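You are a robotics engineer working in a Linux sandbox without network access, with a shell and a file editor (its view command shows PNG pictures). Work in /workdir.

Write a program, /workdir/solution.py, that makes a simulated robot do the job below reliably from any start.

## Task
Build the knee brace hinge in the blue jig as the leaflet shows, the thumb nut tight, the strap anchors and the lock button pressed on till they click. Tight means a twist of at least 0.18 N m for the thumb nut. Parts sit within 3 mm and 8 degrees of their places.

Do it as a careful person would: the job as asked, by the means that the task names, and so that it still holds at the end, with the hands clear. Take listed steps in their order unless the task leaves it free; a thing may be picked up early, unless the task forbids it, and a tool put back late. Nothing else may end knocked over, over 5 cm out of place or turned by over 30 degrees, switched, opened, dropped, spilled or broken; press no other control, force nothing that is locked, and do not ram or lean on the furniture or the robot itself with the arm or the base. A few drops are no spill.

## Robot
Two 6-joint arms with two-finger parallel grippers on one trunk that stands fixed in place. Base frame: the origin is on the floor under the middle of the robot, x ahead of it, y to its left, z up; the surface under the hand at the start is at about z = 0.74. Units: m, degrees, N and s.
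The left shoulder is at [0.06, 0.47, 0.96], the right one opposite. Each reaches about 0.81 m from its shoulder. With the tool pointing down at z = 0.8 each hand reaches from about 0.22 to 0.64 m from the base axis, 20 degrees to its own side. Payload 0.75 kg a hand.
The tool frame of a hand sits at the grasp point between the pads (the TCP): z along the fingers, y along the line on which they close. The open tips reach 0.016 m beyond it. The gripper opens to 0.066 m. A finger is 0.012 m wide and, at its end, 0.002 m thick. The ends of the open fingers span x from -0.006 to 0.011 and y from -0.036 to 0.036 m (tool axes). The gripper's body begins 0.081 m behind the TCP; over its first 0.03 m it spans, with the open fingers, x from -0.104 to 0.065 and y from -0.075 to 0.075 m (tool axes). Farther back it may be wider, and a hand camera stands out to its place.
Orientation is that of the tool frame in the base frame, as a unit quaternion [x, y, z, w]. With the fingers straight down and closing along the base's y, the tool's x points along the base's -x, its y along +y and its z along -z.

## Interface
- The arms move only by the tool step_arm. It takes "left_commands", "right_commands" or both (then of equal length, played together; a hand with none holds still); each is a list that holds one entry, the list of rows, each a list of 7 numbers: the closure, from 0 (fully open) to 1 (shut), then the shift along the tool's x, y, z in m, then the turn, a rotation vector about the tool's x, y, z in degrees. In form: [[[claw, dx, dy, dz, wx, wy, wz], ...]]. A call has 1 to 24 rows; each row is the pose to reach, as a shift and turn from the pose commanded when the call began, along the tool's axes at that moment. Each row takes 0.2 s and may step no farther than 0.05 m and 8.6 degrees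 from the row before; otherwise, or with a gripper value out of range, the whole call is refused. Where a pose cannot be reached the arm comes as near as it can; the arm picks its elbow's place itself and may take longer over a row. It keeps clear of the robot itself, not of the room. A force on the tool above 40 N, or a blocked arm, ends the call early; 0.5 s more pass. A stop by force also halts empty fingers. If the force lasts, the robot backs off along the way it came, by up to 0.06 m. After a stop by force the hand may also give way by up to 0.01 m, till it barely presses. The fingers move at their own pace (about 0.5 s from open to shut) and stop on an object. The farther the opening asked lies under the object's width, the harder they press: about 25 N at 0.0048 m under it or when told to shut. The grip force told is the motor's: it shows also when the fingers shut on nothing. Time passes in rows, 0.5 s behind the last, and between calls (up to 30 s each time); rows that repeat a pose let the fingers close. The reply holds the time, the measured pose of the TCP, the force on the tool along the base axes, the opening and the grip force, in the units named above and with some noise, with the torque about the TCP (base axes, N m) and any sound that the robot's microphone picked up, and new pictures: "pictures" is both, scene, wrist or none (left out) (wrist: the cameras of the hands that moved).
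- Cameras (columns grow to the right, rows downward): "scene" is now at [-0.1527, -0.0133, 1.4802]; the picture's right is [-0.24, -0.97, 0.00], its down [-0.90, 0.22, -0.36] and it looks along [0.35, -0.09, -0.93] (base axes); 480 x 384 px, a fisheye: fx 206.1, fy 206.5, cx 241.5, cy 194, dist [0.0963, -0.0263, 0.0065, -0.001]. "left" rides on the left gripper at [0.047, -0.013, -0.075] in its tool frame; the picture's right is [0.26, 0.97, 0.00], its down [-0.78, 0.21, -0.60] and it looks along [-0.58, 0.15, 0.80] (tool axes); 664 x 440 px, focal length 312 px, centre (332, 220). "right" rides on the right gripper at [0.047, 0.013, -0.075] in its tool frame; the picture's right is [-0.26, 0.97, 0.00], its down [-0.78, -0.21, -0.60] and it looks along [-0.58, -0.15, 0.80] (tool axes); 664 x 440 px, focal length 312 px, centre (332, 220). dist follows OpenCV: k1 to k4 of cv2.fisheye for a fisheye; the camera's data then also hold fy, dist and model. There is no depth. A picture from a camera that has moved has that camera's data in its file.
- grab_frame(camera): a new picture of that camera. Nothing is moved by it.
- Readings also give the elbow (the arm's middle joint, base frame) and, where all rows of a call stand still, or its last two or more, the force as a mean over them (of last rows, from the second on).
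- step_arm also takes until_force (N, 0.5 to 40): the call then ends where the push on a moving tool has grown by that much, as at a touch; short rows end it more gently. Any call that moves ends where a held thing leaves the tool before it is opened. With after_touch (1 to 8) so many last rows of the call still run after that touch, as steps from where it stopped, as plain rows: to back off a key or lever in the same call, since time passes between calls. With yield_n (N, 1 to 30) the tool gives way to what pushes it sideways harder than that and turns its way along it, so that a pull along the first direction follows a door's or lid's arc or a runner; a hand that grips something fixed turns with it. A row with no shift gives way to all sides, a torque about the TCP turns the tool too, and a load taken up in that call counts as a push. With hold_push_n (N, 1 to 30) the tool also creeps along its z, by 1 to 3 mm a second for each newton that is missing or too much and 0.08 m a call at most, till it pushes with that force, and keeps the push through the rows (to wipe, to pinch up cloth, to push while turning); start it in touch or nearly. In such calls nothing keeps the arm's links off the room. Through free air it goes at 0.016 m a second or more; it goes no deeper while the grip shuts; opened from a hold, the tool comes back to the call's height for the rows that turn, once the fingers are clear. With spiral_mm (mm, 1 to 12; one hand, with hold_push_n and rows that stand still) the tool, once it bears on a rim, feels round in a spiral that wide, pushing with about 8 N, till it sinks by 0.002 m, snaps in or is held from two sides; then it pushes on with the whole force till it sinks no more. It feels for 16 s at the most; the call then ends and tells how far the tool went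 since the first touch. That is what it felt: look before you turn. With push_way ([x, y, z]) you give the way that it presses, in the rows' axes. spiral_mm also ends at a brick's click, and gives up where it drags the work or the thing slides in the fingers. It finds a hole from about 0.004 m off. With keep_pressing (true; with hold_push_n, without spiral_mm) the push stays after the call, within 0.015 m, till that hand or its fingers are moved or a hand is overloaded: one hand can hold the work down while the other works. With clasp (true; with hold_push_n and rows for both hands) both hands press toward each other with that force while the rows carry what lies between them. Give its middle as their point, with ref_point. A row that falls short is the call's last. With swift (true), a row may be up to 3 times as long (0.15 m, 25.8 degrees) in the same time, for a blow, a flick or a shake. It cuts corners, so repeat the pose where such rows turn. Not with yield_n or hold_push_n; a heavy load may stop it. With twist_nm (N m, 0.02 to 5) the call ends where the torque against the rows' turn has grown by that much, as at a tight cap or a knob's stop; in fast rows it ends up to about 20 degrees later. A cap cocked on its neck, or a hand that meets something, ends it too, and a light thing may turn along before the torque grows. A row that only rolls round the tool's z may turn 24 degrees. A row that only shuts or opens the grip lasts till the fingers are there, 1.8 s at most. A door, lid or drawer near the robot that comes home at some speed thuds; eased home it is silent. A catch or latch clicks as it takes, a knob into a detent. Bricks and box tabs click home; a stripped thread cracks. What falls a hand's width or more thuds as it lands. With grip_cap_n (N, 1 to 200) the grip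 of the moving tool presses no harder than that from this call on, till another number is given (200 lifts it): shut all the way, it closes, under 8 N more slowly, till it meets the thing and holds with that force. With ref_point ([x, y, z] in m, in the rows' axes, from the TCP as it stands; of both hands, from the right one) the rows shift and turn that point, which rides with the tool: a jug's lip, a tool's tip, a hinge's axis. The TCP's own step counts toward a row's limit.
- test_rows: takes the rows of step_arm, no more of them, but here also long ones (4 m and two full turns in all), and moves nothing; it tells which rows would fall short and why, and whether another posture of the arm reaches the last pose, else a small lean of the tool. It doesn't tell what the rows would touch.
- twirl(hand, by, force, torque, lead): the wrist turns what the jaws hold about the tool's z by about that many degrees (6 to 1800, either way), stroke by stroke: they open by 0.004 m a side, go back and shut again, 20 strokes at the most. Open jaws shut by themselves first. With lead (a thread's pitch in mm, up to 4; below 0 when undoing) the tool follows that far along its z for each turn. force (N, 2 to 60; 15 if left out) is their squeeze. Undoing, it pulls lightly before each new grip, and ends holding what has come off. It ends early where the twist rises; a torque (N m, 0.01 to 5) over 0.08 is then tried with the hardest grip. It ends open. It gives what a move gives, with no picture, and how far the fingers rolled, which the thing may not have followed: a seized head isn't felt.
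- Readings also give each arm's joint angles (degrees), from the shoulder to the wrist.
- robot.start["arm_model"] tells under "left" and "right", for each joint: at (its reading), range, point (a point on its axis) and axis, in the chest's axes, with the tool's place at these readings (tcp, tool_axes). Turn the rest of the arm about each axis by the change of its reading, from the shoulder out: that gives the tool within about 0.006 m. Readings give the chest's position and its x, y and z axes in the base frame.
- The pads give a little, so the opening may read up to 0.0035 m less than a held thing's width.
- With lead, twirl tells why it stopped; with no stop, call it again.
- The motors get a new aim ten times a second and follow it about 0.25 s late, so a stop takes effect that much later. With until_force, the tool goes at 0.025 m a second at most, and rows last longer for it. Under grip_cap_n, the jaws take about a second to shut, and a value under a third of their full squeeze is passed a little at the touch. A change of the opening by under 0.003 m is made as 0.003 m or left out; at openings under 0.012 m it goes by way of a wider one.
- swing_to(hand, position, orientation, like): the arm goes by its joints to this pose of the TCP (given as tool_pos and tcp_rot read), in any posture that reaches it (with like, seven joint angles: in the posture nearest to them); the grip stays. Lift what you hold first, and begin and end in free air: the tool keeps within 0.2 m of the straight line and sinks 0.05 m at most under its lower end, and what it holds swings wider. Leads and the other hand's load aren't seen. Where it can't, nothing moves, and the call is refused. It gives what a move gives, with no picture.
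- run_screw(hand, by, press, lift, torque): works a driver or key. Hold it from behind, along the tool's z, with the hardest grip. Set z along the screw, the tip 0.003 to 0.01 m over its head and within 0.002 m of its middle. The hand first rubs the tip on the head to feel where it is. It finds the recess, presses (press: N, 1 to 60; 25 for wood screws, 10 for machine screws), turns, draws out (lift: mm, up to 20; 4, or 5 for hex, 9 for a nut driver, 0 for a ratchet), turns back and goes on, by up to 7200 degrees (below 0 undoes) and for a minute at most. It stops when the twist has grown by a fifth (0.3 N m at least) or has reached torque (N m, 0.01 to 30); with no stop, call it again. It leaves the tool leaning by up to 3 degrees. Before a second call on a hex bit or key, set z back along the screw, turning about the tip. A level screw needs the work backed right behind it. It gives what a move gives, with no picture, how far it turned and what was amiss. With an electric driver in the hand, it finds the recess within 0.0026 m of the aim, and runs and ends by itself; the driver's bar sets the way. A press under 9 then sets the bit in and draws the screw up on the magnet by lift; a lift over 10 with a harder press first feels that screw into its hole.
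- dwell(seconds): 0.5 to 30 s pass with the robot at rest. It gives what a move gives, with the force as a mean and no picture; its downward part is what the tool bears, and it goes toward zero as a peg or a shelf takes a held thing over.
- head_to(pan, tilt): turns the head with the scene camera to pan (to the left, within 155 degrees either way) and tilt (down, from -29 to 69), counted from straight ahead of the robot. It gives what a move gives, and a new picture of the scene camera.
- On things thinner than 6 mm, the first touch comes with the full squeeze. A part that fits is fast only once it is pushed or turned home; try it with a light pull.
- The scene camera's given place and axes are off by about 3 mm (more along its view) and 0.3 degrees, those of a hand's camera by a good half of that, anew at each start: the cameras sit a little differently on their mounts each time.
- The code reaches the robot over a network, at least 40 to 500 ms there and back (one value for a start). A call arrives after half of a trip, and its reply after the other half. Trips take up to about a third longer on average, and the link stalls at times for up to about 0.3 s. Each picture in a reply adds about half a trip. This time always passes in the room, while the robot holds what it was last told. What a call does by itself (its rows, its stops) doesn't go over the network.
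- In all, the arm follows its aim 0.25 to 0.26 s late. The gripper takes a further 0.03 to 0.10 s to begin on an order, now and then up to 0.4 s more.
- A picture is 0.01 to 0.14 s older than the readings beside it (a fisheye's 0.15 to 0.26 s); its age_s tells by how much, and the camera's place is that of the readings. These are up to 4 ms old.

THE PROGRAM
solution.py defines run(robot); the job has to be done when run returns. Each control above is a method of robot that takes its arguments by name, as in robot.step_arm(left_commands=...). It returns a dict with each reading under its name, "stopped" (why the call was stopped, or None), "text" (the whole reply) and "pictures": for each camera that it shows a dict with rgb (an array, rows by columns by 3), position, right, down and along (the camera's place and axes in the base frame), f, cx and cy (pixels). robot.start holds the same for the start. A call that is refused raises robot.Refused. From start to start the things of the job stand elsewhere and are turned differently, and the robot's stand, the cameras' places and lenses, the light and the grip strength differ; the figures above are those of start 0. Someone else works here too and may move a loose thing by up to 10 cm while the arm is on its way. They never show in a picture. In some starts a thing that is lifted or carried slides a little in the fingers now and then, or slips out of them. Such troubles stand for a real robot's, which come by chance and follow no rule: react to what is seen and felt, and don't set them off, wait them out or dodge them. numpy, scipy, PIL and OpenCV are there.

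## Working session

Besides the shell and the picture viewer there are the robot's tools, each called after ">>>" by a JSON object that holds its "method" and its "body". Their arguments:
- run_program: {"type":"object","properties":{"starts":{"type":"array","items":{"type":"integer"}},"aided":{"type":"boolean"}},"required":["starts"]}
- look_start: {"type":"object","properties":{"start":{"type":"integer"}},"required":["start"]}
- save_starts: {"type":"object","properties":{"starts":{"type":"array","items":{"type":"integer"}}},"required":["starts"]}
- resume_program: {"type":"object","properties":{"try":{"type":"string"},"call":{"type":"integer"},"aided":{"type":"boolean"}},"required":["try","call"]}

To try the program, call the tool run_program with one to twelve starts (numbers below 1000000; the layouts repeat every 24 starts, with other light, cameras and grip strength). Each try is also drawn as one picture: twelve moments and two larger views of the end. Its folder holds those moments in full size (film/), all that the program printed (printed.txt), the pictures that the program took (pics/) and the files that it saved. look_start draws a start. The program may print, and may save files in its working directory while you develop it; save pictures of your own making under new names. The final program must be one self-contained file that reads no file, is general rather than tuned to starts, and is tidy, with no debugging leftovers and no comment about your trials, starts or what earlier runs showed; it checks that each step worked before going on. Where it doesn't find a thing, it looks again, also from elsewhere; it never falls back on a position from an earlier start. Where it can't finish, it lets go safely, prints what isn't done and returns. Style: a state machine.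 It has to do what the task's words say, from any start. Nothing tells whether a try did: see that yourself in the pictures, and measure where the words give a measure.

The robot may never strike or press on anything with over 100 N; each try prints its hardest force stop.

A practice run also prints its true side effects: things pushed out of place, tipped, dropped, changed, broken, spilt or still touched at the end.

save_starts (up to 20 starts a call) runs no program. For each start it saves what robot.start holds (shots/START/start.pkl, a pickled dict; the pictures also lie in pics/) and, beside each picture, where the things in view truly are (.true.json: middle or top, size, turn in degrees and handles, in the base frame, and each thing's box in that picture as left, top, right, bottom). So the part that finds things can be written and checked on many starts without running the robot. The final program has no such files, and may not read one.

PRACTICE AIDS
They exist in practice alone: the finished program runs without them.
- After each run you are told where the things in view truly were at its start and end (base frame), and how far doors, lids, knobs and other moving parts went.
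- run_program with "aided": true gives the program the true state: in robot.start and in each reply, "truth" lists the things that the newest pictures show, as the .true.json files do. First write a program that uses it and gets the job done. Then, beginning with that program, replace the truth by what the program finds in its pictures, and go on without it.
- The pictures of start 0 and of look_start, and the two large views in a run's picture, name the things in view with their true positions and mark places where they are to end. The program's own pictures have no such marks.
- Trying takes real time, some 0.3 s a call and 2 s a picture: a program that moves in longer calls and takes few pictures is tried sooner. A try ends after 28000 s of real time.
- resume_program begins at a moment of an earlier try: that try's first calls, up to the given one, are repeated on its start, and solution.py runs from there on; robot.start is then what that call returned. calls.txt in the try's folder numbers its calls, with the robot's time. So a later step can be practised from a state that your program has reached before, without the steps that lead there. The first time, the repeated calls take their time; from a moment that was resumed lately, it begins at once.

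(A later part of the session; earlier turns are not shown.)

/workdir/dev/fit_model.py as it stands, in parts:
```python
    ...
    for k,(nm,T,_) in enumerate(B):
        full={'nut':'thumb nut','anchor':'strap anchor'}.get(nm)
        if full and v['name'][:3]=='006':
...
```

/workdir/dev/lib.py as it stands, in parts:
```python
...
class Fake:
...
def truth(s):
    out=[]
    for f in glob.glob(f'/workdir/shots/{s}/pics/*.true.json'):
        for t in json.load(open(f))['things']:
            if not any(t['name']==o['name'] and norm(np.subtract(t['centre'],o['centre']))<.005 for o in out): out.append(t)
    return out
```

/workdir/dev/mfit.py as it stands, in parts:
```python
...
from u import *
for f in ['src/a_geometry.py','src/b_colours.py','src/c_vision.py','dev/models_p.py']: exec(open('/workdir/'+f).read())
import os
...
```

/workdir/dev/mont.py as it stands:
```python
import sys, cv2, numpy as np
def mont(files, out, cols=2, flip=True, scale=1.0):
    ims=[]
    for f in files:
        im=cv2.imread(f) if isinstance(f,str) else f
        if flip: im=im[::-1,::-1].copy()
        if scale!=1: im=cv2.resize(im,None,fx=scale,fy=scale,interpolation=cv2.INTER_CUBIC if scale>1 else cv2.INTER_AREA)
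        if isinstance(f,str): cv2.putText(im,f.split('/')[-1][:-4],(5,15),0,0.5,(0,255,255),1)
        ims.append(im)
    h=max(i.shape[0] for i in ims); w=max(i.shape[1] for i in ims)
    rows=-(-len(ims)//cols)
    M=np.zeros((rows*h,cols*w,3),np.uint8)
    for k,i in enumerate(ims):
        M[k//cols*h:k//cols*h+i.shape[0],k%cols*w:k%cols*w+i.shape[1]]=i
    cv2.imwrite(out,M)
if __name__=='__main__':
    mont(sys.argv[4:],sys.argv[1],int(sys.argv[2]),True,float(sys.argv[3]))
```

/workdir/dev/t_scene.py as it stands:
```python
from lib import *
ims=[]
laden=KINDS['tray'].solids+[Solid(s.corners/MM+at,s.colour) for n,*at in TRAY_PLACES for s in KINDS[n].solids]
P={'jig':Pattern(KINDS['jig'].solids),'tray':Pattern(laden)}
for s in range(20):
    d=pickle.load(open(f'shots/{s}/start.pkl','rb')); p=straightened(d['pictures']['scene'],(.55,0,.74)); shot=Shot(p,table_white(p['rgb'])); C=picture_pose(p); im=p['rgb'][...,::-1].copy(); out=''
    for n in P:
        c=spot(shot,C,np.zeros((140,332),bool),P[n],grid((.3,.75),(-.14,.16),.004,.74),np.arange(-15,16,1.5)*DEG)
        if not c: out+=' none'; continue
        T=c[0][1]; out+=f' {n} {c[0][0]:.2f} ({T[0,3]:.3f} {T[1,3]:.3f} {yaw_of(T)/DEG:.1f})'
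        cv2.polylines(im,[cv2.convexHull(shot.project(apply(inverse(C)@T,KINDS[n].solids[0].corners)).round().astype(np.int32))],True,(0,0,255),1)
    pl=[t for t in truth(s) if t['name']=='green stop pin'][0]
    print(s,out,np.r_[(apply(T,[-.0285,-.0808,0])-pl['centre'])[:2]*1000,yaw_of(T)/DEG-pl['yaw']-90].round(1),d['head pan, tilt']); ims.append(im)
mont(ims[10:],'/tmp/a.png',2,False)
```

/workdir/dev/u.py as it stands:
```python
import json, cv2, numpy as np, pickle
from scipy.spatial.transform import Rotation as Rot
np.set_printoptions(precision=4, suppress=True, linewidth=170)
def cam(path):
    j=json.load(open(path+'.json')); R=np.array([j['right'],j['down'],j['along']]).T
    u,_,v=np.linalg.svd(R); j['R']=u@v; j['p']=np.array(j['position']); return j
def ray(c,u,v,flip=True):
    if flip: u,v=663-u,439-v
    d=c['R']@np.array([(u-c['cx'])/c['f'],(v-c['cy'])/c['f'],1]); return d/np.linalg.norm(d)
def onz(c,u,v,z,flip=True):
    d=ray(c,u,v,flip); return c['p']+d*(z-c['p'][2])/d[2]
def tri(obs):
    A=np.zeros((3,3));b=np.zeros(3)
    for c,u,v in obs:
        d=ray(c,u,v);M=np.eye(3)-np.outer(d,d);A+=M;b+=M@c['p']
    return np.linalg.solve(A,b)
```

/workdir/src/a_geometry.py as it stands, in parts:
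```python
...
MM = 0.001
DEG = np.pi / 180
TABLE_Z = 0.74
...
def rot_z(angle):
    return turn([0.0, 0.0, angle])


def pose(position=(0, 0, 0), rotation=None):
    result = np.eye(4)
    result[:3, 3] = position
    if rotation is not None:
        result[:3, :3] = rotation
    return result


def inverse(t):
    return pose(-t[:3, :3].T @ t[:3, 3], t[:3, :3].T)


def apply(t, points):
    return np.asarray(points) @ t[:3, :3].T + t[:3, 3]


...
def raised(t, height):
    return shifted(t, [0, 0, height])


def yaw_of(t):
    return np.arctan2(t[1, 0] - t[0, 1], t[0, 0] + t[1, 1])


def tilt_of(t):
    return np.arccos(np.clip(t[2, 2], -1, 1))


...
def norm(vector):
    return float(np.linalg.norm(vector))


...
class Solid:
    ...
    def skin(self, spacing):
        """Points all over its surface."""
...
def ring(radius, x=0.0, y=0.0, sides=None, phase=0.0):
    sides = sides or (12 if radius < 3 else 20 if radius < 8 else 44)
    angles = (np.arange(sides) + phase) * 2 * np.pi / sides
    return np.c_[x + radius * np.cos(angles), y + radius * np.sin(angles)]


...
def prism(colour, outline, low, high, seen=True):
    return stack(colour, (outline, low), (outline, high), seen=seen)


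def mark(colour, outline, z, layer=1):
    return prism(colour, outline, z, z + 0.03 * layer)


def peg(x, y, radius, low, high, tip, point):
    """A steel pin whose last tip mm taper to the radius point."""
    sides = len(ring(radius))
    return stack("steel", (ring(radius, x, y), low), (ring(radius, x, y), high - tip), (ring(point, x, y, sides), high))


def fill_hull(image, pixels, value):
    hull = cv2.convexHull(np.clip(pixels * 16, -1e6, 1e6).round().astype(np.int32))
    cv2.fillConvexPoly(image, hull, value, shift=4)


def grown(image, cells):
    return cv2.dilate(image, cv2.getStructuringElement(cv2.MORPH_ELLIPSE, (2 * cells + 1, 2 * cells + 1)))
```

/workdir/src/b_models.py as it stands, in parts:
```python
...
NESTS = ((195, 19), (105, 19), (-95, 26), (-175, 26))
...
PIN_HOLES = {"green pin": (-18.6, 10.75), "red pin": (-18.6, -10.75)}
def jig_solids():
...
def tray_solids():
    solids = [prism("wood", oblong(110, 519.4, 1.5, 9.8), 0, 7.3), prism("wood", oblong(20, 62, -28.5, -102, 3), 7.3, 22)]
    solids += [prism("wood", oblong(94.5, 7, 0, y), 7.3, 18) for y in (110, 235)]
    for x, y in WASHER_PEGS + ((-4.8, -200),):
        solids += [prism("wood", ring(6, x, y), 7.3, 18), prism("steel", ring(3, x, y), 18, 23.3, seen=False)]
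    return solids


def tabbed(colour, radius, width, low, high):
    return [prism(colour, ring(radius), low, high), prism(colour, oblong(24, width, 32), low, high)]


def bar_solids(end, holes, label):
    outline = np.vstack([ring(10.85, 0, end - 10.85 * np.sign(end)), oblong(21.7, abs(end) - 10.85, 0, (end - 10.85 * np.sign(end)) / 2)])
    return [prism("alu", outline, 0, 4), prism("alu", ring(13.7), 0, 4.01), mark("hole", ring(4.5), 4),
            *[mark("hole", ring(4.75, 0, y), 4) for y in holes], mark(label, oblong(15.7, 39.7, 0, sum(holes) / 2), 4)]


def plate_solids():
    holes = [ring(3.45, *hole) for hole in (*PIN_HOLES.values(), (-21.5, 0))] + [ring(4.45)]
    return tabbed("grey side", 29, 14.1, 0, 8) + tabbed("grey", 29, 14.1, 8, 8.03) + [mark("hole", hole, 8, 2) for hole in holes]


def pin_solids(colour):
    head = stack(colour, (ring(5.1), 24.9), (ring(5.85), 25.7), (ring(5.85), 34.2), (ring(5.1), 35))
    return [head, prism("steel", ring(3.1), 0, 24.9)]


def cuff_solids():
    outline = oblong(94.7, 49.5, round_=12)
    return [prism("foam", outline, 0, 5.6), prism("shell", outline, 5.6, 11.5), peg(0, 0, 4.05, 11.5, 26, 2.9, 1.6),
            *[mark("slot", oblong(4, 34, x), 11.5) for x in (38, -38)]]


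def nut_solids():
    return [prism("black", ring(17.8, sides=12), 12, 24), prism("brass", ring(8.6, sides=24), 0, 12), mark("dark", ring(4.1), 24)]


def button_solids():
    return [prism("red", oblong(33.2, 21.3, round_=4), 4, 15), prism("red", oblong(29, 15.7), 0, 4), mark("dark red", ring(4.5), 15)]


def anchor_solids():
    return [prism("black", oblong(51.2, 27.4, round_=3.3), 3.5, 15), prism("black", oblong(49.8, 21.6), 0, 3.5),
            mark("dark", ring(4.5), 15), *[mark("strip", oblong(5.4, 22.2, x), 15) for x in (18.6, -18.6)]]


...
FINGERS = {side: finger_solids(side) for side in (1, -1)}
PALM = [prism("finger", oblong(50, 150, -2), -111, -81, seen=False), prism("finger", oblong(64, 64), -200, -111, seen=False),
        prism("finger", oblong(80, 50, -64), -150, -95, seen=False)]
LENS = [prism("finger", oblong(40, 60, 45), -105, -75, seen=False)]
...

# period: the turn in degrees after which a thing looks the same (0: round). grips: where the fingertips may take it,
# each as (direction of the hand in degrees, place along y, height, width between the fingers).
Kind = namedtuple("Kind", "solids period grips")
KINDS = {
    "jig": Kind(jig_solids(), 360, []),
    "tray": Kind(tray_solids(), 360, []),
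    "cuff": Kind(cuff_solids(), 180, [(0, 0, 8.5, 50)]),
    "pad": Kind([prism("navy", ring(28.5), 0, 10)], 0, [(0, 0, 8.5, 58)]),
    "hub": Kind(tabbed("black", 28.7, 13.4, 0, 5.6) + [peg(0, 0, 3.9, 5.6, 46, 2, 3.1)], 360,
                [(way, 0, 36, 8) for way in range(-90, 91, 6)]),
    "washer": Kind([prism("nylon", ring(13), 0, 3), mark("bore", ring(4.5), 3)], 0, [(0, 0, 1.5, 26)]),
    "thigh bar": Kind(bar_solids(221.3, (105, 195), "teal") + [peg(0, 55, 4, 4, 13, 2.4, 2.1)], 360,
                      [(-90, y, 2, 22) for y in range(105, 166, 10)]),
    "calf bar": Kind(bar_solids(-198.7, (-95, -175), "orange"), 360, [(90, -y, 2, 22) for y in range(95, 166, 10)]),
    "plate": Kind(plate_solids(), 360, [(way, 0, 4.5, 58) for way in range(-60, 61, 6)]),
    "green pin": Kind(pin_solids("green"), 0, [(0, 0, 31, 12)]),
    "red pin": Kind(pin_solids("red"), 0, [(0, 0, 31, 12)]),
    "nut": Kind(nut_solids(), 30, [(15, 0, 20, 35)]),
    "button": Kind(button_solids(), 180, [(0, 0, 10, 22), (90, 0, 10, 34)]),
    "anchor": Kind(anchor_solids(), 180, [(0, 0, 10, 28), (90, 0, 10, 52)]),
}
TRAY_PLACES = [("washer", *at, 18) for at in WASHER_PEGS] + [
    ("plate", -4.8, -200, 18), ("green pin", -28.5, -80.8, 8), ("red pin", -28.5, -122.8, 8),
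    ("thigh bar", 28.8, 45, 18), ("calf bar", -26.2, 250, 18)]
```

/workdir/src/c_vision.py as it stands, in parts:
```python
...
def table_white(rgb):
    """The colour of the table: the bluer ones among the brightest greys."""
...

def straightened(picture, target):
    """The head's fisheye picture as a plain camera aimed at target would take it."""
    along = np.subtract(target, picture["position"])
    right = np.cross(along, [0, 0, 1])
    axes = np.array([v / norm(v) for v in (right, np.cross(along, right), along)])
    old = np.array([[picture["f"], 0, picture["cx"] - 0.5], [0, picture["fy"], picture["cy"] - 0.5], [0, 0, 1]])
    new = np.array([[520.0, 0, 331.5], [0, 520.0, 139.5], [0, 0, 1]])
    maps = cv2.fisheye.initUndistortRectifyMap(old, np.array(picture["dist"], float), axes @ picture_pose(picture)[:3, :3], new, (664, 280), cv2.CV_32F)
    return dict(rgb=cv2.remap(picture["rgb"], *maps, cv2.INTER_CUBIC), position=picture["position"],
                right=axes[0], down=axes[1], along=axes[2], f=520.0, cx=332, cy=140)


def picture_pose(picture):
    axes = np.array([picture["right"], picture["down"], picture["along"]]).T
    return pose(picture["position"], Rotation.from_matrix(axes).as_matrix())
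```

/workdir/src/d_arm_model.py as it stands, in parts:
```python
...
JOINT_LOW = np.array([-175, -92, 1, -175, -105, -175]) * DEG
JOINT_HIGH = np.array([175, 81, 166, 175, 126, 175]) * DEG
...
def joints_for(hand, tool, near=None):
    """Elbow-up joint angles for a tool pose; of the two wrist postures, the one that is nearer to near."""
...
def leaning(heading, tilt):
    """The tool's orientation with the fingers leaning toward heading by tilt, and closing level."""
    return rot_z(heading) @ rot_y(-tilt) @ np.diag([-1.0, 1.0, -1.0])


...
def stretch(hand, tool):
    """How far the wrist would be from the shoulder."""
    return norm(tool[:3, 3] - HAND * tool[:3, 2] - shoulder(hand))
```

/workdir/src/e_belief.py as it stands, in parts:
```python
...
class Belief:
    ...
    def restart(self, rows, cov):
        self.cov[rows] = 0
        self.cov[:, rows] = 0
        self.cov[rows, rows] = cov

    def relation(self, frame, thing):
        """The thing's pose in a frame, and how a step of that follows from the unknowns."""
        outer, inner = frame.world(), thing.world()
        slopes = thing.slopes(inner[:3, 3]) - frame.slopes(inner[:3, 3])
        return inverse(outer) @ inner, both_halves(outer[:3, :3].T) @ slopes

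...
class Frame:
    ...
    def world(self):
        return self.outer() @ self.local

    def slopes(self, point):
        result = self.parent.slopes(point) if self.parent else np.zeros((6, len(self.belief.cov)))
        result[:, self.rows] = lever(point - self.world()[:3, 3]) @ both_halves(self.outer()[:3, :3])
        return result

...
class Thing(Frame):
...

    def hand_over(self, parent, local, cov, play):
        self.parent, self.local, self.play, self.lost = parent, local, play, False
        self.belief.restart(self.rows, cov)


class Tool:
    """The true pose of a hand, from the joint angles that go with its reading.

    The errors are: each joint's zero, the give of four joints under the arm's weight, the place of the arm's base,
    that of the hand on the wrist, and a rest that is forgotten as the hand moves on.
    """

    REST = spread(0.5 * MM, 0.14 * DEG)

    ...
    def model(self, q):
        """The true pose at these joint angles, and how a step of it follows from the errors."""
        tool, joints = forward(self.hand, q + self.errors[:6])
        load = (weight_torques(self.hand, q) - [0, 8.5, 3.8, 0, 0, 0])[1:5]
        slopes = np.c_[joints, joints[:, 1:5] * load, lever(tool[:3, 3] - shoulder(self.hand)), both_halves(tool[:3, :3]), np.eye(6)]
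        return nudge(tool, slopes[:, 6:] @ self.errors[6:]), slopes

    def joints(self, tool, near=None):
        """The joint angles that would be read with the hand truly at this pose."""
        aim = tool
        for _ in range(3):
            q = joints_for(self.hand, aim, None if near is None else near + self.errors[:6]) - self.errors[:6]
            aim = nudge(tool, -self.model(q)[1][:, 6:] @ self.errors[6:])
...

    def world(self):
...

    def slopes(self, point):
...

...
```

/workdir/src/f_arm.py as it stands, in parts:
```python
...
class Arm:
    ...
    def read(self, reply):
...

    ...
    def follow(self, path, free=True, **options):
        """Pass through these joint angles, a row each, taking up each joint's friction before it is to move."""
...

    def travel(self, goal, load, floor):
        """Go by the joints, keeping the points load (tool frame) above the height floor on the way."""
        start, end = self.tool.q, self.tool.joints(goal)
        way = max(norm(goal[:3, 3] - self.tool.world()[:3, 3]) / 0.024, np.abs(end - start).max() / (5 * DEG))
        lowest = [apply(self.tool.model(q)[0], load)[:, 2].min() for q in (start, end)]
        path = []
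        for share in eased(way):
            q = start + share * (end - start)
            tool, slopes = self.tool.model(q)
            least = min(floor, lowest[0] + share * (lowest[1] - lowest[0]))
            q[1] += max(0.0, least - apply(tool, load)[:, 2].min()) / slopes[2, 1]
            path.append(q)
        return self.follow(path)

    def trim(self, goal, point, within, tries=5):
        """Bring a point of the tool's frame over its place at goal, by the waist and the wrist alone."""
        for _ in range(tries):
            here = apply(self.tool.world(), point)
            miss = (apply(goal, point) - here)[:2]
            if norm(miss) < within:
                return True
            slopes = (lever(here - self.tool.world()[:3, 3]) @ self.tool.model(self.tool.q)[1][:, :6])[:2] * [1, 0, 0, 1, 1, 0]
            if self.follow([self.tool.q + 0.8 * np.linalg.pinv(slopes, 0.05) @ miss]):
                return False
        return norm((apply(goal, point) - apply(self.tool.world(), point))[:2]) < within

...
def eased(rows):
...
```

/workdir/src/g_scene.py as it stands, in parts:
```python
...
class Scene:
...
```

View /tmp/a.png

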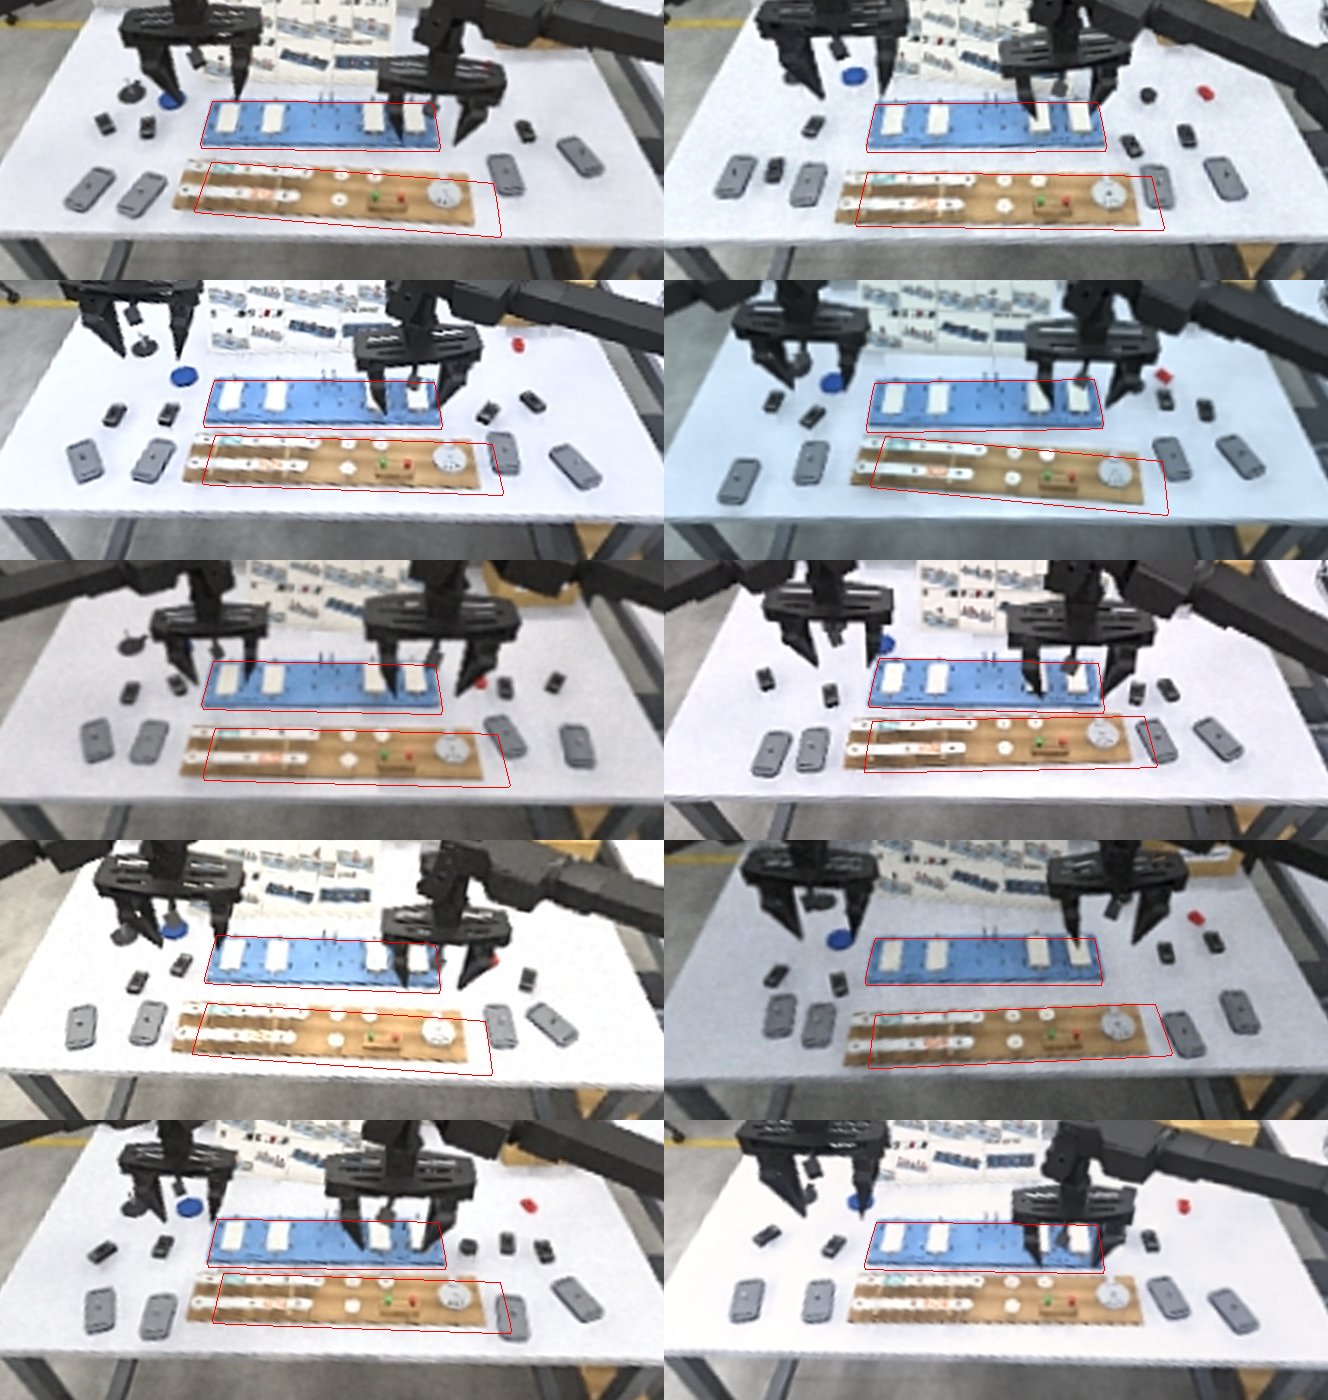

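```bash
cd /workdir && python3 dev/t_scene.py
```

```text
0  jig 0.87 (0.584 0.012 0.0) tray 0.54 (0.420 0.000 -3.0) [2.3 0.8 0. ] [-13.9, 68.8]
1  jig 0.90 (0.580 0.008 0.0) tray 0.52 (0.408 0.008 -1.5) [-0.6  1.  -0.5] [5.8, 58.8]
2  jig 0.84 (0.588 0.008 0.0) tray 0.42 (0.448 -0.012 -1.5) [ 9.4 -4.  -0.5] [-11.7, 68.8]
3  jig 0.91 (0.584 0.012 1.5) tray 0.59 (0.432 -0.012 -4.5) [ 4.2  0.7 -0.5] [-2.4, 36.0]
4  jig 0.87 (0.580 0.008 -1.5) tray 0.55 (0.420 -0.012 0.0) [ 1.5 -0.8  1. ] [-1.8, 61.9]
5  jig 0.80 (0.584 0.008 -1.5) tray 0.56 (0.452 0.004 1.5) [ 4.6  4.5 -0.5] [-2.4, 32.4]
6  jig 0.64 (0.588 0.008 -1.5) tray 0.47 (0.432 0.004 0.0) [15.5 -6.8  1. ] [-13.0, 37.3]
7  jig 0.92 (0.596 0.012 -1.5) tray 0.68 (0.416 -0.008 0.0) [ 8.5  2.2 -1. ] [13.7, 54.3]
8  jig 0.80 (0.588 0.000 0.0) tray 0.56 (0.452 -0.020 0.0) [ 8.5 -8.8  0. ] [-10.9, 65.0]
9  jig 0.82 (0.580 0.012 0.0) none [131.5  25.2  -1. ] [-16.3, 68.8]
10  jig 0.85 (0.580 0.008 0.0) tray 0.48 (0.412 0.000 -9.0) [-17.8  -6.3  -3. ] [23.7, 58.1]
11  jig 0.78 (0.584 0.064 -1.5) tray 0.55 (0.428 0.032 -1.5) [ 5.4 -2.   0.5] [-10.9, 68.8]
12  jig 0.83 (0.584 0.008 0.0) tray 0.57 (0.432 0.020 -1.5) [ 3.4  7.  -0.5] [16.7, 58.2]
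13  jig 0.65 (0.576 0.008 -1.5) tray 0.54 (0.424 0.012 -3.0) [-0.7  1.8  0. ] [1.0, 44.2]
14  jig 0.88 (0.580 0.008 0.0) none [159.5  -3.8   5. ] [-22.0, 68.8]
15  jig 0.92 (0.584 0.004 -1.5) none [136.4  -1.   -5.5] [20.8, 34.2]
16  jig 0.85 (0.588 0.012 0.0) tray 0.60 (0.440 -0.004 -1.5) [ 3.4 -3.  -0.5] [-16.4, 61.5]
17  jig 0.86 (0.592 0.004 1.5) tray 0.55 (0.460 0.012 0.0) [ 6.5 -3.8  0. ] [-8.3, 55.5]
18  jig 0.82 (0.580 0.016 0.0) tray 0.66 (0.452 0.008 0.0) [-1.5  1.2  0. ] [10.8, 55.3]
19  jig 0.70 (0.588 0.012 0.0) tray 0.64 (0.448 -0.008 1.5) [ 0.6 -2.5 -1.5] [14.5, 33.3]
```

```bash
cd /workdir && python3 - <<'E'
import re
s=open('src/c_vision.py').read()
a=s.index('def straightened'); b=s.index('def picture_pose')
s=s[:a]+'''def find_board(picture, board, tint):
    """The pose of the bluish (tint 1) or brownish (-1) oblong board in the head's picture, or None."""
    cell, white = 0.003, table_white(picture["rgb"])
    low, high = board.corners.min(0), board.corners.max(0)
    size = (np.rint((high - low)[1::-1] / cell / 2).astype(int) * 2 + 1)
    lens = np.array([[picture["f"], 0, picture["cx"] - 0.5], [0, picture["fy"], picture["cy"] - 0.5], [0, 0, 1]])
    cells = np.dstack(np.meshgrid(np.arange(-90, 91), np.arange(-170, 171), [0], indexing="ij")) * cell
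    best = (0.35, None)
    for yaw in np.arange(-20, 20.5, 1) * DEG:
        places = apply(pose([0.55, 0, TABLE_Z + 0.7 * high[2]], rot_z(yaw)), cells)
        seen = apply(inverse(picture_pose(picture)), places)
        pixels = cv2.fisheye.distortPoints(seen[..., :2] / seen[..., 2:], lens, np.array(picture["dist"], float))
        colours = cv2.remap(picture["rgb"], pixels.astype(np.float32), None, cv2.INTER_LINEAR) / white
        tinted = np.clip(tint * (colours[..., 2] - colours[..., 0]) / 0.25 - 0.2, 0, 1)
        inner, outer = (cv2.boxFilter(tinted, -1, tuple(s.tolist()), normalize=False) for s in (size, size + 12))
        score = (inner - 1.5 * (outer - inner)) / size.prod()
        if score.max() > best[0]:
            centre = places[np.unravel_index(score.argmax(), score.shape)] - rot_z(yaw) @ (low + high) / 2
            best = (score.max(), pose([*centre[:2], TABLE_Z], rot_z(yaw)))
    return best[1]


'''+s[b:]
open('src/c_vision.py','w').write(s)
E
cat > dev/t_scene.py <<'E'
from lib import *
res={}
for s in range(20):
    d=pickle.load(open(f'shots/{s}/start.pkl','rb')); p=d['pictures']['scene']; out=''; t0=time.time(); res[s]=[]
    for n,tint in (('jig',1),('tray',-1)):
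        T=find_board(p,KINDS[n].solids[0],tint); res[s].append(T)
        if T is None: out+=' none'; continue
        out+=f' {n} ({T[0,3]:.3f} {T[1,3]:.3f} {yaw_of(T)/DEG:.1f})'
    pl=[t for t in truth(s) if t['name']=='green stop pin'][0]
    print(s,out,None if T is None else np.r_[(apply(T,[-.0285,-.0808,0])-pl['centre'])[:2]*1000,yaw_of(T)/DEG-pl['yaw']-90].round(1),round(time.time()-t0,1))
pickle.dump(res,open('dev/fixtures.pkl','wb'))
E
python3 dev/t_scene.py
```

```text
0  jig (0.586 0.016 -1.0) tray (0.416 0.001 -2.0) [0.1 1.1 1. ] 0.3
1  jig (0.586 0.010 -1.0) tray (0.405 0.005 0.0) [-2.  -2.6  1. ] 0.3
2  jig (0.595 0.008 0.0) tray (0.441 -0.013 0.0) [ 4.  -5.6  1. ] 0.3
3  jig (0.589 0.010 -1.0) tray (0.427 -0.013 -4.0) [ 0.2 -0.9  0. ] 0.3
4  jig (0.586 0.011 0.0) tray (0.417 -0.010 0.0) [-2.   1.4  1. ] 0.3
5  jig (0.589 0.013 -1.0) tray (0.446 0.005 2.0) [-0.4  4.8  0. ] 0.3
6  jig (0.592 0.010 -1.0) tray (0.420 0.008 0.0) [ 3.  -2.6  1. ] 0.3
7  jig (0.601 0.010 -1.0) tray (0.414 -0.012 2.0) [ 9.2 -2.3  1. ] 0.3
8  jig (0.592 0.004 -1.0) tray (0.447 -0.021 1.0) [ 4.8 -9.9  1. ] 0.3
9  jig (0.586 0.013 -1.0) tray (0.444 -0.012 1.0) [-3.4  1.1  0. ] 0.3
10  jig (0.586 0.007 -1.0) tray (0.422 0.004 -5.0) [-2.  -4.7  1. ] 0.3
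11  jig (0.590 0.061 -1.0) tray (0.423 0.034 -1.0) [1.2 0.1 1. ] 0.3
12  jig (0.589 0.013 -1.0) tray (0.429 0.017 0.0) [2.  3.4 1. ] 0.3
13  jig (0.580 0.017 0.0) tray (0.420 0.013 -2.0) [-3.4  2.   1. ] 0.3
14  jig (0.586 0.007 -1.0) tray (0.428 0.004 -5.0) [ 0.9 -5.2  0. ] 0.3
15  jig (0.583 0.004 -1.0) tray (0.437 0.003 4.0) [-2.8 -4.3  0. ] 0.3
16  jig (0.592 0.011 0.0) tray (0.438 -0.004 0.0) [ 3.  -3.6  1. ] 0.3
17  jig (0.595 0.008 0.0) tray (0.458 0.013 1.0) [ 6.2 -3.7  1. ] 0.3
18  jig (0.586 0.013 -1.0) tray (0.449 0.009 1.0) [-2.8  2.2  1. ] 0.3
19  jig (0.589 0.022 -1.0) tray (0.444 -0.006 3.0) [-1.5 -1.6  0. ] 0.3
```

```bash
cd /workdir && python3 - <<'E'
import pickle
L=pickle.load(open('runs/006_start0/log.pkl','rb'))
r=L[1][1]; print(r.keys()); print(r['text']); print({k:v for k,v in r['pictures']['right'].items() if k!='rgb'} if r['pictures'] else '')
for t,r in L:
    if r.get('pictures'):
        print({k:v for k,v in list(r['pictures'].values())[0].items() if k!='rgb'}); break
E
head -20 runs/006_start0/calls.txt | cut -c1-200; cat runs/012_start0/calls.txt | cut -c1-160 | head; du -sh runs; df -h /workdir | tail -1; grep -h -i "stopped\|touch" runs/01[01]*/printed.txt | head
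```

```text
dict_keys(['stopped', 'text', 't', 'left_tool_pos', 'left_tcp_rot', 'left_force', 'left_ft_torque', 'left_opening', 'left_gripper_force', 'left_joint angles', 'left_elbow', 'right_tool_pos', 'right_tcp_rot', 'right_force', 'right_ft_torque', 'right_opening', 'right_gripper_force', 'right_joint angles', 'right_elbow', "left joints allow a turn about the tool's z of", 'chest position', 'chest axes', 'head pan, tilt', 'truth', 'pictures'])
t: 3.4
left_tool_pos: [0.4004, 0.1215, 0.9504]
left_tcp_rot: [-0.001, 1.0, 0.003, -0.004]
left_force: [-2.2, 2.6, -0.9]
left_ft_torque: [0.05, 0.01, 0.02]
left_opening: 0.0661
left_gripper_force: 0.1
left_joint angles: [45.7, 27.8, 0.0, 71.2, 0.1, 81.5, 45.7]
left_elbow: [0.195, 0.3319, 1.1969]
right_tool_pos: [0.3982, -0.2022, 0.997]
right_tcp_rot: [0.002, 1.0, -0.002, -0.005]
right_force: [-1.6, -0.9, -1.4]
right_ft_torque: [-0.03, -0.05, -0.05]
right_opening: 0.0661
right_gripper_force: 0.0
right_joint angles: [38.3, 15.1, 0.0, 82.0, 0.3, 83.5, 38.4]
right_elbow: [0.167, -0.3859, 1.2342]
left joints allow a turn about the tool's z of: [220.0, -130.0]
chest position: [0.0, 0.0001, 0.9601]
chest axes: [[1.0, 0.0, 0.0], [0.0, 1.0, 0.0], [0.0, 0.0, 1.0]]
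head pan, tilt: [-13.9, 68.8]

{'position': array([ 0.3714, -0.2044,  1.0269]), 'right': array([-0.9319,  0.2941,  0.2125]), 'down': array([ 0.1787, -0.1373,  0.9743]), 'along': array([0.3157, 0.9459, 0.0755]), 'f': 312.5, 'cx': 332.0, 'cy': 220.0, 'age_s': 0.04}
1 1.6 s step_arm
2 3.4 s step_arm
3 6.8 s step_arm
4 8.9 s step_arm
5 9.0 s grab_frame
6 11.1 s step_arm
7 11.2 s grab_frame
8 13.2 s step_arm
9 13.3 s grab_frame
10 16.4 s step_arm
11 16.5 s grab_frame
12 17.4 s step_arm
13 17.6 s grab_frame
14 19.0 s step_arm
15 22.4 s step_arm
16 23.2 s step_arm
17 24.1 s step_arm
18 29.4 s step_arm
19 32.0 s step_arm
20 33.7 s step_arm
1 1.9 s swing_to
2 3.4 s swing_to
3 4.6 s step_arm
4 5.8 s step_arm
5 7.0 s step_arm
6 8.4 s step_arm
7 9.7 s step_arm
8 10.9 s step_arm
9 12.2 s step_arm
10 13.5 s step_arm
147M	runs
/dev/vda        252G  1.7G   80G   3% /
{'stopped': None, 'text': 'every row is in reach', 'every row is in reach': '', 'pictures': {}}
```

```bash
cd /workdir && python3 - <<'E'
s=open('src/b_models.py').read()
a=s.index('# period: the turn'); b=s.index('TRAY_PLACES')
s=s[:a]+'''# period: the turn in degrees after which a thing looks the same (0: round). grips: where the fingertips may take it,
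# each as (direction of the hand in degrees, x, y, z, width between the fingers), the best ones first.
Kind = namedtuple("Kind", "solids period grips")
KINDS = {
    "jig": Kind(jig_solids(), 360, []),
    "tray": Kind(tray_solids(), 360, []),
    "cuff": Kind(cuff_solids(), 180, [(0, x, 0, 9, 50) for x in (0, -12, 12)]),
    "pad": Kind([prism("navy", ring(28.5), 0, 10)], 0, [(0, 0, 0, 8.5, 58)]),
    "hub": Kind(tabbed("black", 28.7, 13.4, 0, 5.6) + [peg(0, 0, 3.9, 5.6, 46, 2, 3.1)], 360,
                [(way, 0, 0, 36, 8) for way in range(-84, 85, 6)]),
    "washer": Kind([prism("nylon", ring(13), 0, 3), mark("bore", ring(4.5), 3)], 0, [(0, 0, 0, 2, 26)]),
    "thigh bar": Kind(bar_solids(221.3, (105, 195), "teal") + [peg(0, 55, 4, 4, 13, 2.4, 2.1)], 360,
                      [(-90, 0, y, 2.5, 22) for y in (135, 125, 145, 155)]),
    "calf bar": Kind(bar_solids(-198.7, (-95, -175), "orange"), 360, [(90, 0, -y, 2.5, 22) for y in (120, 130, 110, 145, 160)]),
    "plate": Kind(plate_solids(), 360, [(way, 0, 0, 4.5, 58) for way in range(-66, 67, 6)]),
    "green pin": Kind(pin_solids("green"), 0, [(0, 0, 0, 31.5, 12)]),
    "red pin": Kind(pin_solids("red"), 0, [(0, 0, 0, 31.5, 12)]),
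    "nut": Kind(nut_solids(), 30, [(15, 0, 0, 19, 35)]),
    "button": Kind(button_solids(), 180, [(0, 0, 0, 10, 22), (90, 0, 0, 10, 34)]),
    "anchor": Kind(anchor_solids(), 180, [(0, 0, 0, 10, 28), (90, 0, 0, 10, 52)]),
}
'''+s[b:]
open('src/b_models.py','w').write(s)

s=open('src/e_belief.py').read()
a=s.index('    def hand_over'); b=s.index('class Tool')
s=s[:a]+'''    def put(self, parent, local, cov, play):
        self.parent, self.local, self.play, self.lost = parent, local, play, False
        self.belief.restart(self.rows, cov)

    def hand_over(self, parent, play):
        """From now on it rides with another parent."""
        self.local, slopes = self.belief.relation(parent, self)
        self.parent, self.play = parent, play
        self.belief.cov[self.rows] = slopes @ self.belief.cov
        self.belief.cov[:, self.rows] = self.belief.cov @ slopes.T


'''+s[b:]
open('src/e_belief.py','w').write(s)

s=open('src/f_arm.py').read()
a=s.index('    def travel'); b=s.index('    def trim')
s=s[:a]+'''    def travel(self, goal, rise):
        """Go by the joints. rise tells for a pose on the way how much higher the hand has to pass."""
        start = self.tool.q
        end = self.tool.joints(goal, start * [1, 1, 1, 0.5, 1, 0.5])
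        rows = max(norm(goal[:3, 3] - self.tool.world()[:3, 3]) / 0.026, np.abs(end - start).max() / (5 * DEG))
        path = np.array([start + share * (end - start) for share in [0, *eased(rows)]])
        models = [self.tool.model(q) for q in path]
        rises = np.array([max(0.0, rise(tool)) for tool, _ in models])
        order = np.arange(len(path))
        rises = (rises - 0.012 * np.abs(order - order[:, None])).max(1)
        lifts = np.outer(rises / [slopes[2, 1] for _, slopes in models], [0, 1, 0, 0, 0, 0])
        up, down = (np.linspace(0, 1, int(rises[k] / 0.012 + 0.7), endpoint=False)[:, None] * lifts[k] for k in (0, -1))
        return self.follow([*(start + up), *(path + lifts), *(end + down[::-1]), end])

'''+s[b:]
open('src/f_arm.py','w').write(s)
E
cat > src/h_plan.py <<'E'


# ---------------------------------------------------------------- choosing grips

GRIP_POINT = np.array([3.9, 0, 11]) * MM
FINGER_SKIN = {side: np.vstack([solid.skin(spacing * MM) for solid, spacing in zip(FINGERS[side], (2, 6, 10))]) for side in (1, -1)}
BODY_SKIN = np.vstack([solid.skin(15 * MM) for solid in PALM + LENS])
FULL_OPENING = 0.066
LET_GO = 3 * MM


def hand_skin(opening):
    return np.vstack([BODY_SKIN] + [FINGER_SKIN[side] + [0, side * opening / 2, 0] for side in (1, -1)])


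class Relief:
    """The heights of all that stands on the table, a cell for each mm."""

    CORNER, SIZE, UNIT = np.array([0.2, -0.75]), np.array([800, 1500]), 0.5 * MM

    def __init__(self, things):
        self.maps = {0: np.zeros(self.SIZE[::-1], np.uint8)}
        pieces = [apply(thing.world(), solid.corners) for thing in things for solid in thing.kind.solids]
        for corners in sorted(pieces, key=lambda corners: corners[:, 2].max()):
            height = int(np.clip((corners[:, 2].max() - TABLE_Z) / self.UNIT + 0.5, 0, 255))
            fill_hull(self.maps[0], (corners[:, :2] - self.CORNER) / MM, height)

    def rise(self, points, margin):
        """How far points have to be raised to be above everything within margin mm of them."""
        if margin not in self.maps:
            self.maps[margin] = grown(self.maps[0], margin)
        x, y = np.clip(np.rint((points[:, :2] - self.CORNER) / MM), 0, self.SIZE - 1).astype(int).T
        return (TABLE_Z + self.maps[margin][y, x] * self.UNIT - points[:, 2]).max()


def posture_cost(arm, tool):
    """How awkward it is for an arm to come down to this pose; infinite if it can't."""
    cost = 0.0
    for height in (0, 0.04):
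        q = (joints_for(arm.hand, raised(tool, height)) - arm.tool.errors[:6]) / DEG
        if q[2] < 21 or (q < JOINT_LOW / DEG + 8).any() or (q > JOINT_HIGH / DEG - 8).any():
            return np.inf
        cost += max(0, 36 - q[2]) / 12 + max(0, 20 - abs(q[4])) / 5 + (q[3] / 90) ** 2 / 2 + (q[5] / 90) ** 2 / 2
    return cost


def alike(place, kind):
    """The poses in which a thing of this kind looks as it does at place."""
    return [place @ pose(rotation=rot_z(angle * DEG)) for angle in range(0, 360, kind.period or 8)]


def best_pick(arm, relief, places, hold, width):
    """Of the poses that stand for the part, the one to take it by: (cost, pose, opening)."""
    best = (np.inf, None, None)
    for place in places:
        cost = posture_cost(arm, place @ hold)
        for room in (6, 3.5) if cost < best[0] else ():
            opening = min(FULL_OPENING, width + 2 * room * MM)
            points = apply(place @ hold, hand_skin(opening))
            if relief.rise(points, 1) < 0:
                near = sum(np.clip(relief.rise(points, margin) / MM + 1, 0, 4) for margin in (3, 5)) / 2
                best = min(best, (cost + near + (6 - room) / 2, place, opening), key=lambda option: option[0])
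    return best


def best_seat(arm, relief, seats, hold, width):
    """Of the poses that stand for the seat, the one to set the part in: (cost, pose, height at which to let go)."""
    best = (np.inf, None, None)
    for seat in seats:
        cost = posture_cost(arm, seat @ hold)
        if cost < best[0]:
            points = apply(seat @ hold, np.vstack([hand_skin(width), hand_skin(min(FULL_OPENING, width + 2 * LET_GO))]))
            drop = max(0.0, relief.rise(points, 2) + 1 * MM)
            best = min(best, (cost + drop / 0.003 + (drop / 0.008) ** 2, seat, drop), key=lambda option: option[0])
    return best


# hold: the tool's pose in the part's frame. start, seat: the part's pose at both ends.
Plan = namedtuple("Plan", "cost arm hold width start opening seat drop")


def plan_move(arms, relief, kind, start, seat):
    """The best way for one of these arms to take a part from start to seat, or None."""
    best = None
    starts, seats = alike(start, kind), alike(seat, kind)
    for arm, (way, x, y, z, width), tilt in itertools.product(arms, kind.grips, range(15, 56, 4)):
        hold = pose(np.array([x, y, z]) * MM, leaning(way * DEG, tilt * DEG)) @ pose(-GRIP_POINT)
        cost = tilt / 12 + np.hypot(x - kind.grips[0][1], y - kind.grips[0][2]) / 20
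        seat_cost, seat, drop = best_seat(arm, relief, seats, hold, width * MM)
        if cost + seat_cost < (best.cost if best else np.inf):
            pick_cost, start, opening = best_pick(arm, relief, starts, hold, width * MM)
            if cost + seat_cost + pick_cost < (best.cost if best else np.inf):
                best = Plan(cost + seat_cost + pick_cost, arm, hold, width * MM, start, opening, seat, drop)
    return best


# ---------------------------------------------------------------- the leaflet

# A part's seat (mm): x and y in the frame of the part of step `on` (None: the jig), and the height over the table.
# entry: how far above its seat it meets the first pin or hole that guides it.
Step = namedtuple("Step", "name on x y z entry")
STEPS = [Step("cuff", None, 0, y, top, 9) for y, top in NESTS] + [
    Step("pad", None, 0, 0, 12.2, 16.3),
    Step("hub", None, 0, 0, 22.2, 33.4),
    Step("washer", 5, 0, 0, 28, 40),
    Step("thigh bar", 5, 0, 0, 31, 37),
    Step("washer", 5, 0, 0, 35, 33),
    Step("calf bar", 5, 0, 0, 38, 30),
    Step("washer", 5, 0, 0, 42, 26),
    Step("plate", 5, 0, 0, 45, 23),
    Step("green pin", 11, *PIN_HOLES["green pin"], 28.1, 25),
    Step("red pin", 11, *PIN_HOLES["red pin"], 28.1, 25),
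    Step("nut", 5, 0, 0, 53, 15),
    Step("button", 7, 0, 55, 35, 9),
] + [Step("anchor", k, 0, 0, top + 16, 10) for k, (_, top) in enumerate(NESTS)]
E
cat > dev/t_plan.py <<'E'
from lib import *
FX=pickle.load(open('dev/fixtures.pkl','rb'))
NM={'padded cuff':'cuff','round knee pad':'pad','hinge hub':'hub','thumb nut':'nut','lock button':'button','strap anchor':'anchor'}
for s in map(int,sys.argv[1:]):
    t0=time.time(); d=pickle.load(open(f'shots/{s}/start.pkl','rb')); sc=Scene(Fake(d)); c=np.eye(6)*1e-6
    jig=sc.add('jig',None,FX[s][0],c,c); tray=sc.add('tray',None,FX[s][1],c,c)
    for n,*at in TRAY_PLACES: sc.add(n,tray,pose(np.array(at)*MM),c,c)
    for t in truth(s):
        if t['name'] in NM:
            P=pose([*t['centre'][:2],.74],rot_z((t['yaw']+90)*DEG)); sc.add(NM[t['name']],None,P@pose([-.0075*(t['name']=='hinge hub'),0,0]),c,c)
    placed={}; out=[]
    for k,st in enumerate(STEPS):
        seat=jig.world()@pose(apply(placed[st.on].local if st.on in placed else pose([0,NESTS[st.on][0]*MM if st.name=='anchor' else 0,0]),[st.x*MM,st.y*MM,0])*[1,1,0]+[0,0,st.z*MM])
        ps=[(plan_move(sc.arms.values(),Relief([o for o in sc.things if o is not p]),p.kind,p.world(),seat),p) for p in sc.things if p.name==st.name and p.parent is not jig]
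        ok=[x for x in ps if x[0]]
        if not ok: out.append(f'{st.name[:5]}:{"NONE" if ps else "-"}'); p=sc.add(st.name,jig,inverse(jig.world())@seat,c,c); placed[k]=p; continue
        pl,p=min(ok,key=lambda x:x[0].cost); p.put(jig,inverse(jig.world())@seat,c,c); placed[k]=p
        hd=lambda T:np.arctan2(T[1,2],T[0,2])/DEG
        out.append(f'{st.name[:5]}:{pl.arm.hand[0]} c{pl.cost:.0f} t{180-tilt_of(pl.hold)/DEG:.0f} {hd(pl.start@pl.hold):.0f}>{hd(pl.seat@pl.hold):.0f} d{pl.drop/MM:.0f}')
    print(s,round(time.time()-t0),' | '.join(out))
E
python3 dev/t_plan.py 0 1 11 7
```

```text
0 1 cuff:l c2 t15 -22>-1 d0 | cuff:l c4 t15 -20>-1 d0 | cuff:r c5 t43 4>-1 d0 | cuff:r c2 t15 18>-1 d0 | pad:l c11 t43 11>-25 d11 | hub:l c4 t35 -36>-37 d0 | washe:l c6 t39 -66>-41 d6 | thigh:l c5 t23 -92>-91 d0 | washe:l c6 t39 -34>-41 d6 | calf :r c7 t27 88>89 d5 | washe:l c6 t35 -74>-41 d6 | plate:r c4 t47 46>47 d0 | green:l c3 t31 -58>-41 d1 | red p:l c4 t35 -58>-57 d3 | nut:r c5 t43 -8>44 d0 | butto:NONE | ancho:l c2 t15 11>-1 d0 | ancho:- | ancho:- | ancho:-
1 1 cuff:l c2 t15 -2>-1 d0 | cuff:l c5 t19 -3>-1 d0 | cuff:r c5 t43 7>-1 d0 | cuff:r c2 t15 -3>-1 d0 | pad:l c12 t47 -3>-25 d11 | hub:l c5 t43 -32>-25 d0 | washe:l c6 t39 -64>-41 d6 | thigh:l c5 t23 -90>-91 d0 | washe:l c7 t39 -72>-41 d6 | calf :r c7 t27 90>89 d5 | washe:l c7 t39 -80>-41 d6 | plate:r c4 t47 36>35 d0 | green:l c3 t31 -56>-41 d1 | red p:l c4 t35 -64>-57 d3 | nut:r c5 t43 37>44 d0 | butto:- | ancho:l c1 t15 -12>-1 d0 | ancho:- | ancho:- | ancho:-
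11 1 cuff:l c2 t15 15>-1 d0 | cuff:l c3 t15 -4>-1 d0 | cuff:NONE | cuff:r c3 t19 -2>-1 d0 | pad:l c3 t35 -5>-9 d0 | hub:l c3 t31 -20>-13 d0 | washe:l c5 t27 -49>-41 d6 | thigh:l c3 t15 -91>-91 d0 | washe:l c5 t27 -49>-41 d6 | calf :NONE | washe:l c5 t27 -57>-41 d6 | plate:NONE | green:l c2 t23 -57>-41 d1 | red p:l c3 t27 -57>-57 d2 | nut:NONE | butto:- | ancho:l c1 t15 10>-1 d0 | ancho:- | ancho:- | ancho:-
7 1 cuff:l c2 t15 6>-1 d0 | cuff:l c5 t39 1>-1 d0 | cuff:r c4 t39 8>-1 d0 | cuff:r c2 t15 0>-1 d0 | pad:l c16 t51 9>-33 d14 | hub:NONE | washe:l c8 t47 -78>-49 d6 | thigh:NONE | washe:l c7 t43 -30>-41 d6 | calf :r c8 t31 92>89 d5 | washe:l c8 t43 -30>-41 d6 | plate:r c5 t51 38>35 d0 | green:l c3 t35 -62>-41 d1 | red p:l c5 t39 -62>-57 d4 | nut:NONE | butto:NONE | ancho:- | ancho:- | ancho:- | ancho:-
```

```bash
cd /workdir && cat > /tmp/t2.py <<'E'
import sys; sys.argv=['x']; sys.path.insert(0,'/workdir/dev')
from lib import *
for s in (7,11):
    print(s,[(t['name'][-6:],t['centre'][:2],t['yaw']+90) for t in truth(s) if t['foot_top_z'][0]<.745])
d=pickle.load(open(f'shots/11/start.pkl','rb')); sc=Scene(Fake(d))
for t in range(15,56,4):
    T=pose([.59,-.034,.775],leaning(0,t*DEG))@pose(-GRIP_POINT); print(t,(joints_for('right',T)/DEG).round(0),round(stretch('right',T),3),posture_cost(sc.arms['right'],T))
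E
python3 /tmp/t2.py
```

```text
7 [('ee pad', [0.653, 0.318], 9.0), ('ge hub', [0.785, 0.383], 28.0), ('d cuff', [0.433, 0.318], 1.0), ('d cuff', [0.456, 0.393], 6.0), ('d cuff', [0.398, -0.326], 8.0), ('d cuff', [0.445, -0.442], 0.0), ('mb nut', [0.764, -0.292], 28.0), ('button', [0.698, -0.433], 32.0)]
11 [('ee pad', [0.735, 0.374], -21.0), ('ge hub', [0.739, 0.467], -8.0), ('d cuff', [0.398, 0.37], -4.0), ('d cuff', [0.452, 0.474], 15.0), ('d cuff', [0.409, -0.279], -2.0), ('d cuff', [0.431, -0.399], -24.0), ('mb nut', [0.689, -0.209], 24.0), ('anchor', [0.561, 0.412], 10.0)]
15 [ 42.  88.   0. -10.  81.  43.] 0.648 inf
19 [ 43.  88.   0. -13.  78.  44.] 0.638 inf
23 [ 44.  89.   0. -16.  75.  46.] 0.627 inf
27 [ 45.  89.   0. -20.  72.  48.] 0.618 inf
31 [ 46.  90.   0. -23.  69.  50.] 0.609 inf
35 [ 47.  83.  16. -29.  59.  57.] 0.6 inf
39 [ 47.  80.  24. -36.  53.  64.] 0.592 inf
43 [ 48.  78.  30. -43.  49.  70.] 0.585 inf
47 [ 49.  77.  35. -50.  46.  78.] 0.579 inf
51 [ 50.  76.  38. -58.  44.  86.] 0.573 inf
55 [ 51.  76.  41. -66.  44.  93.] 0.568 inf
```

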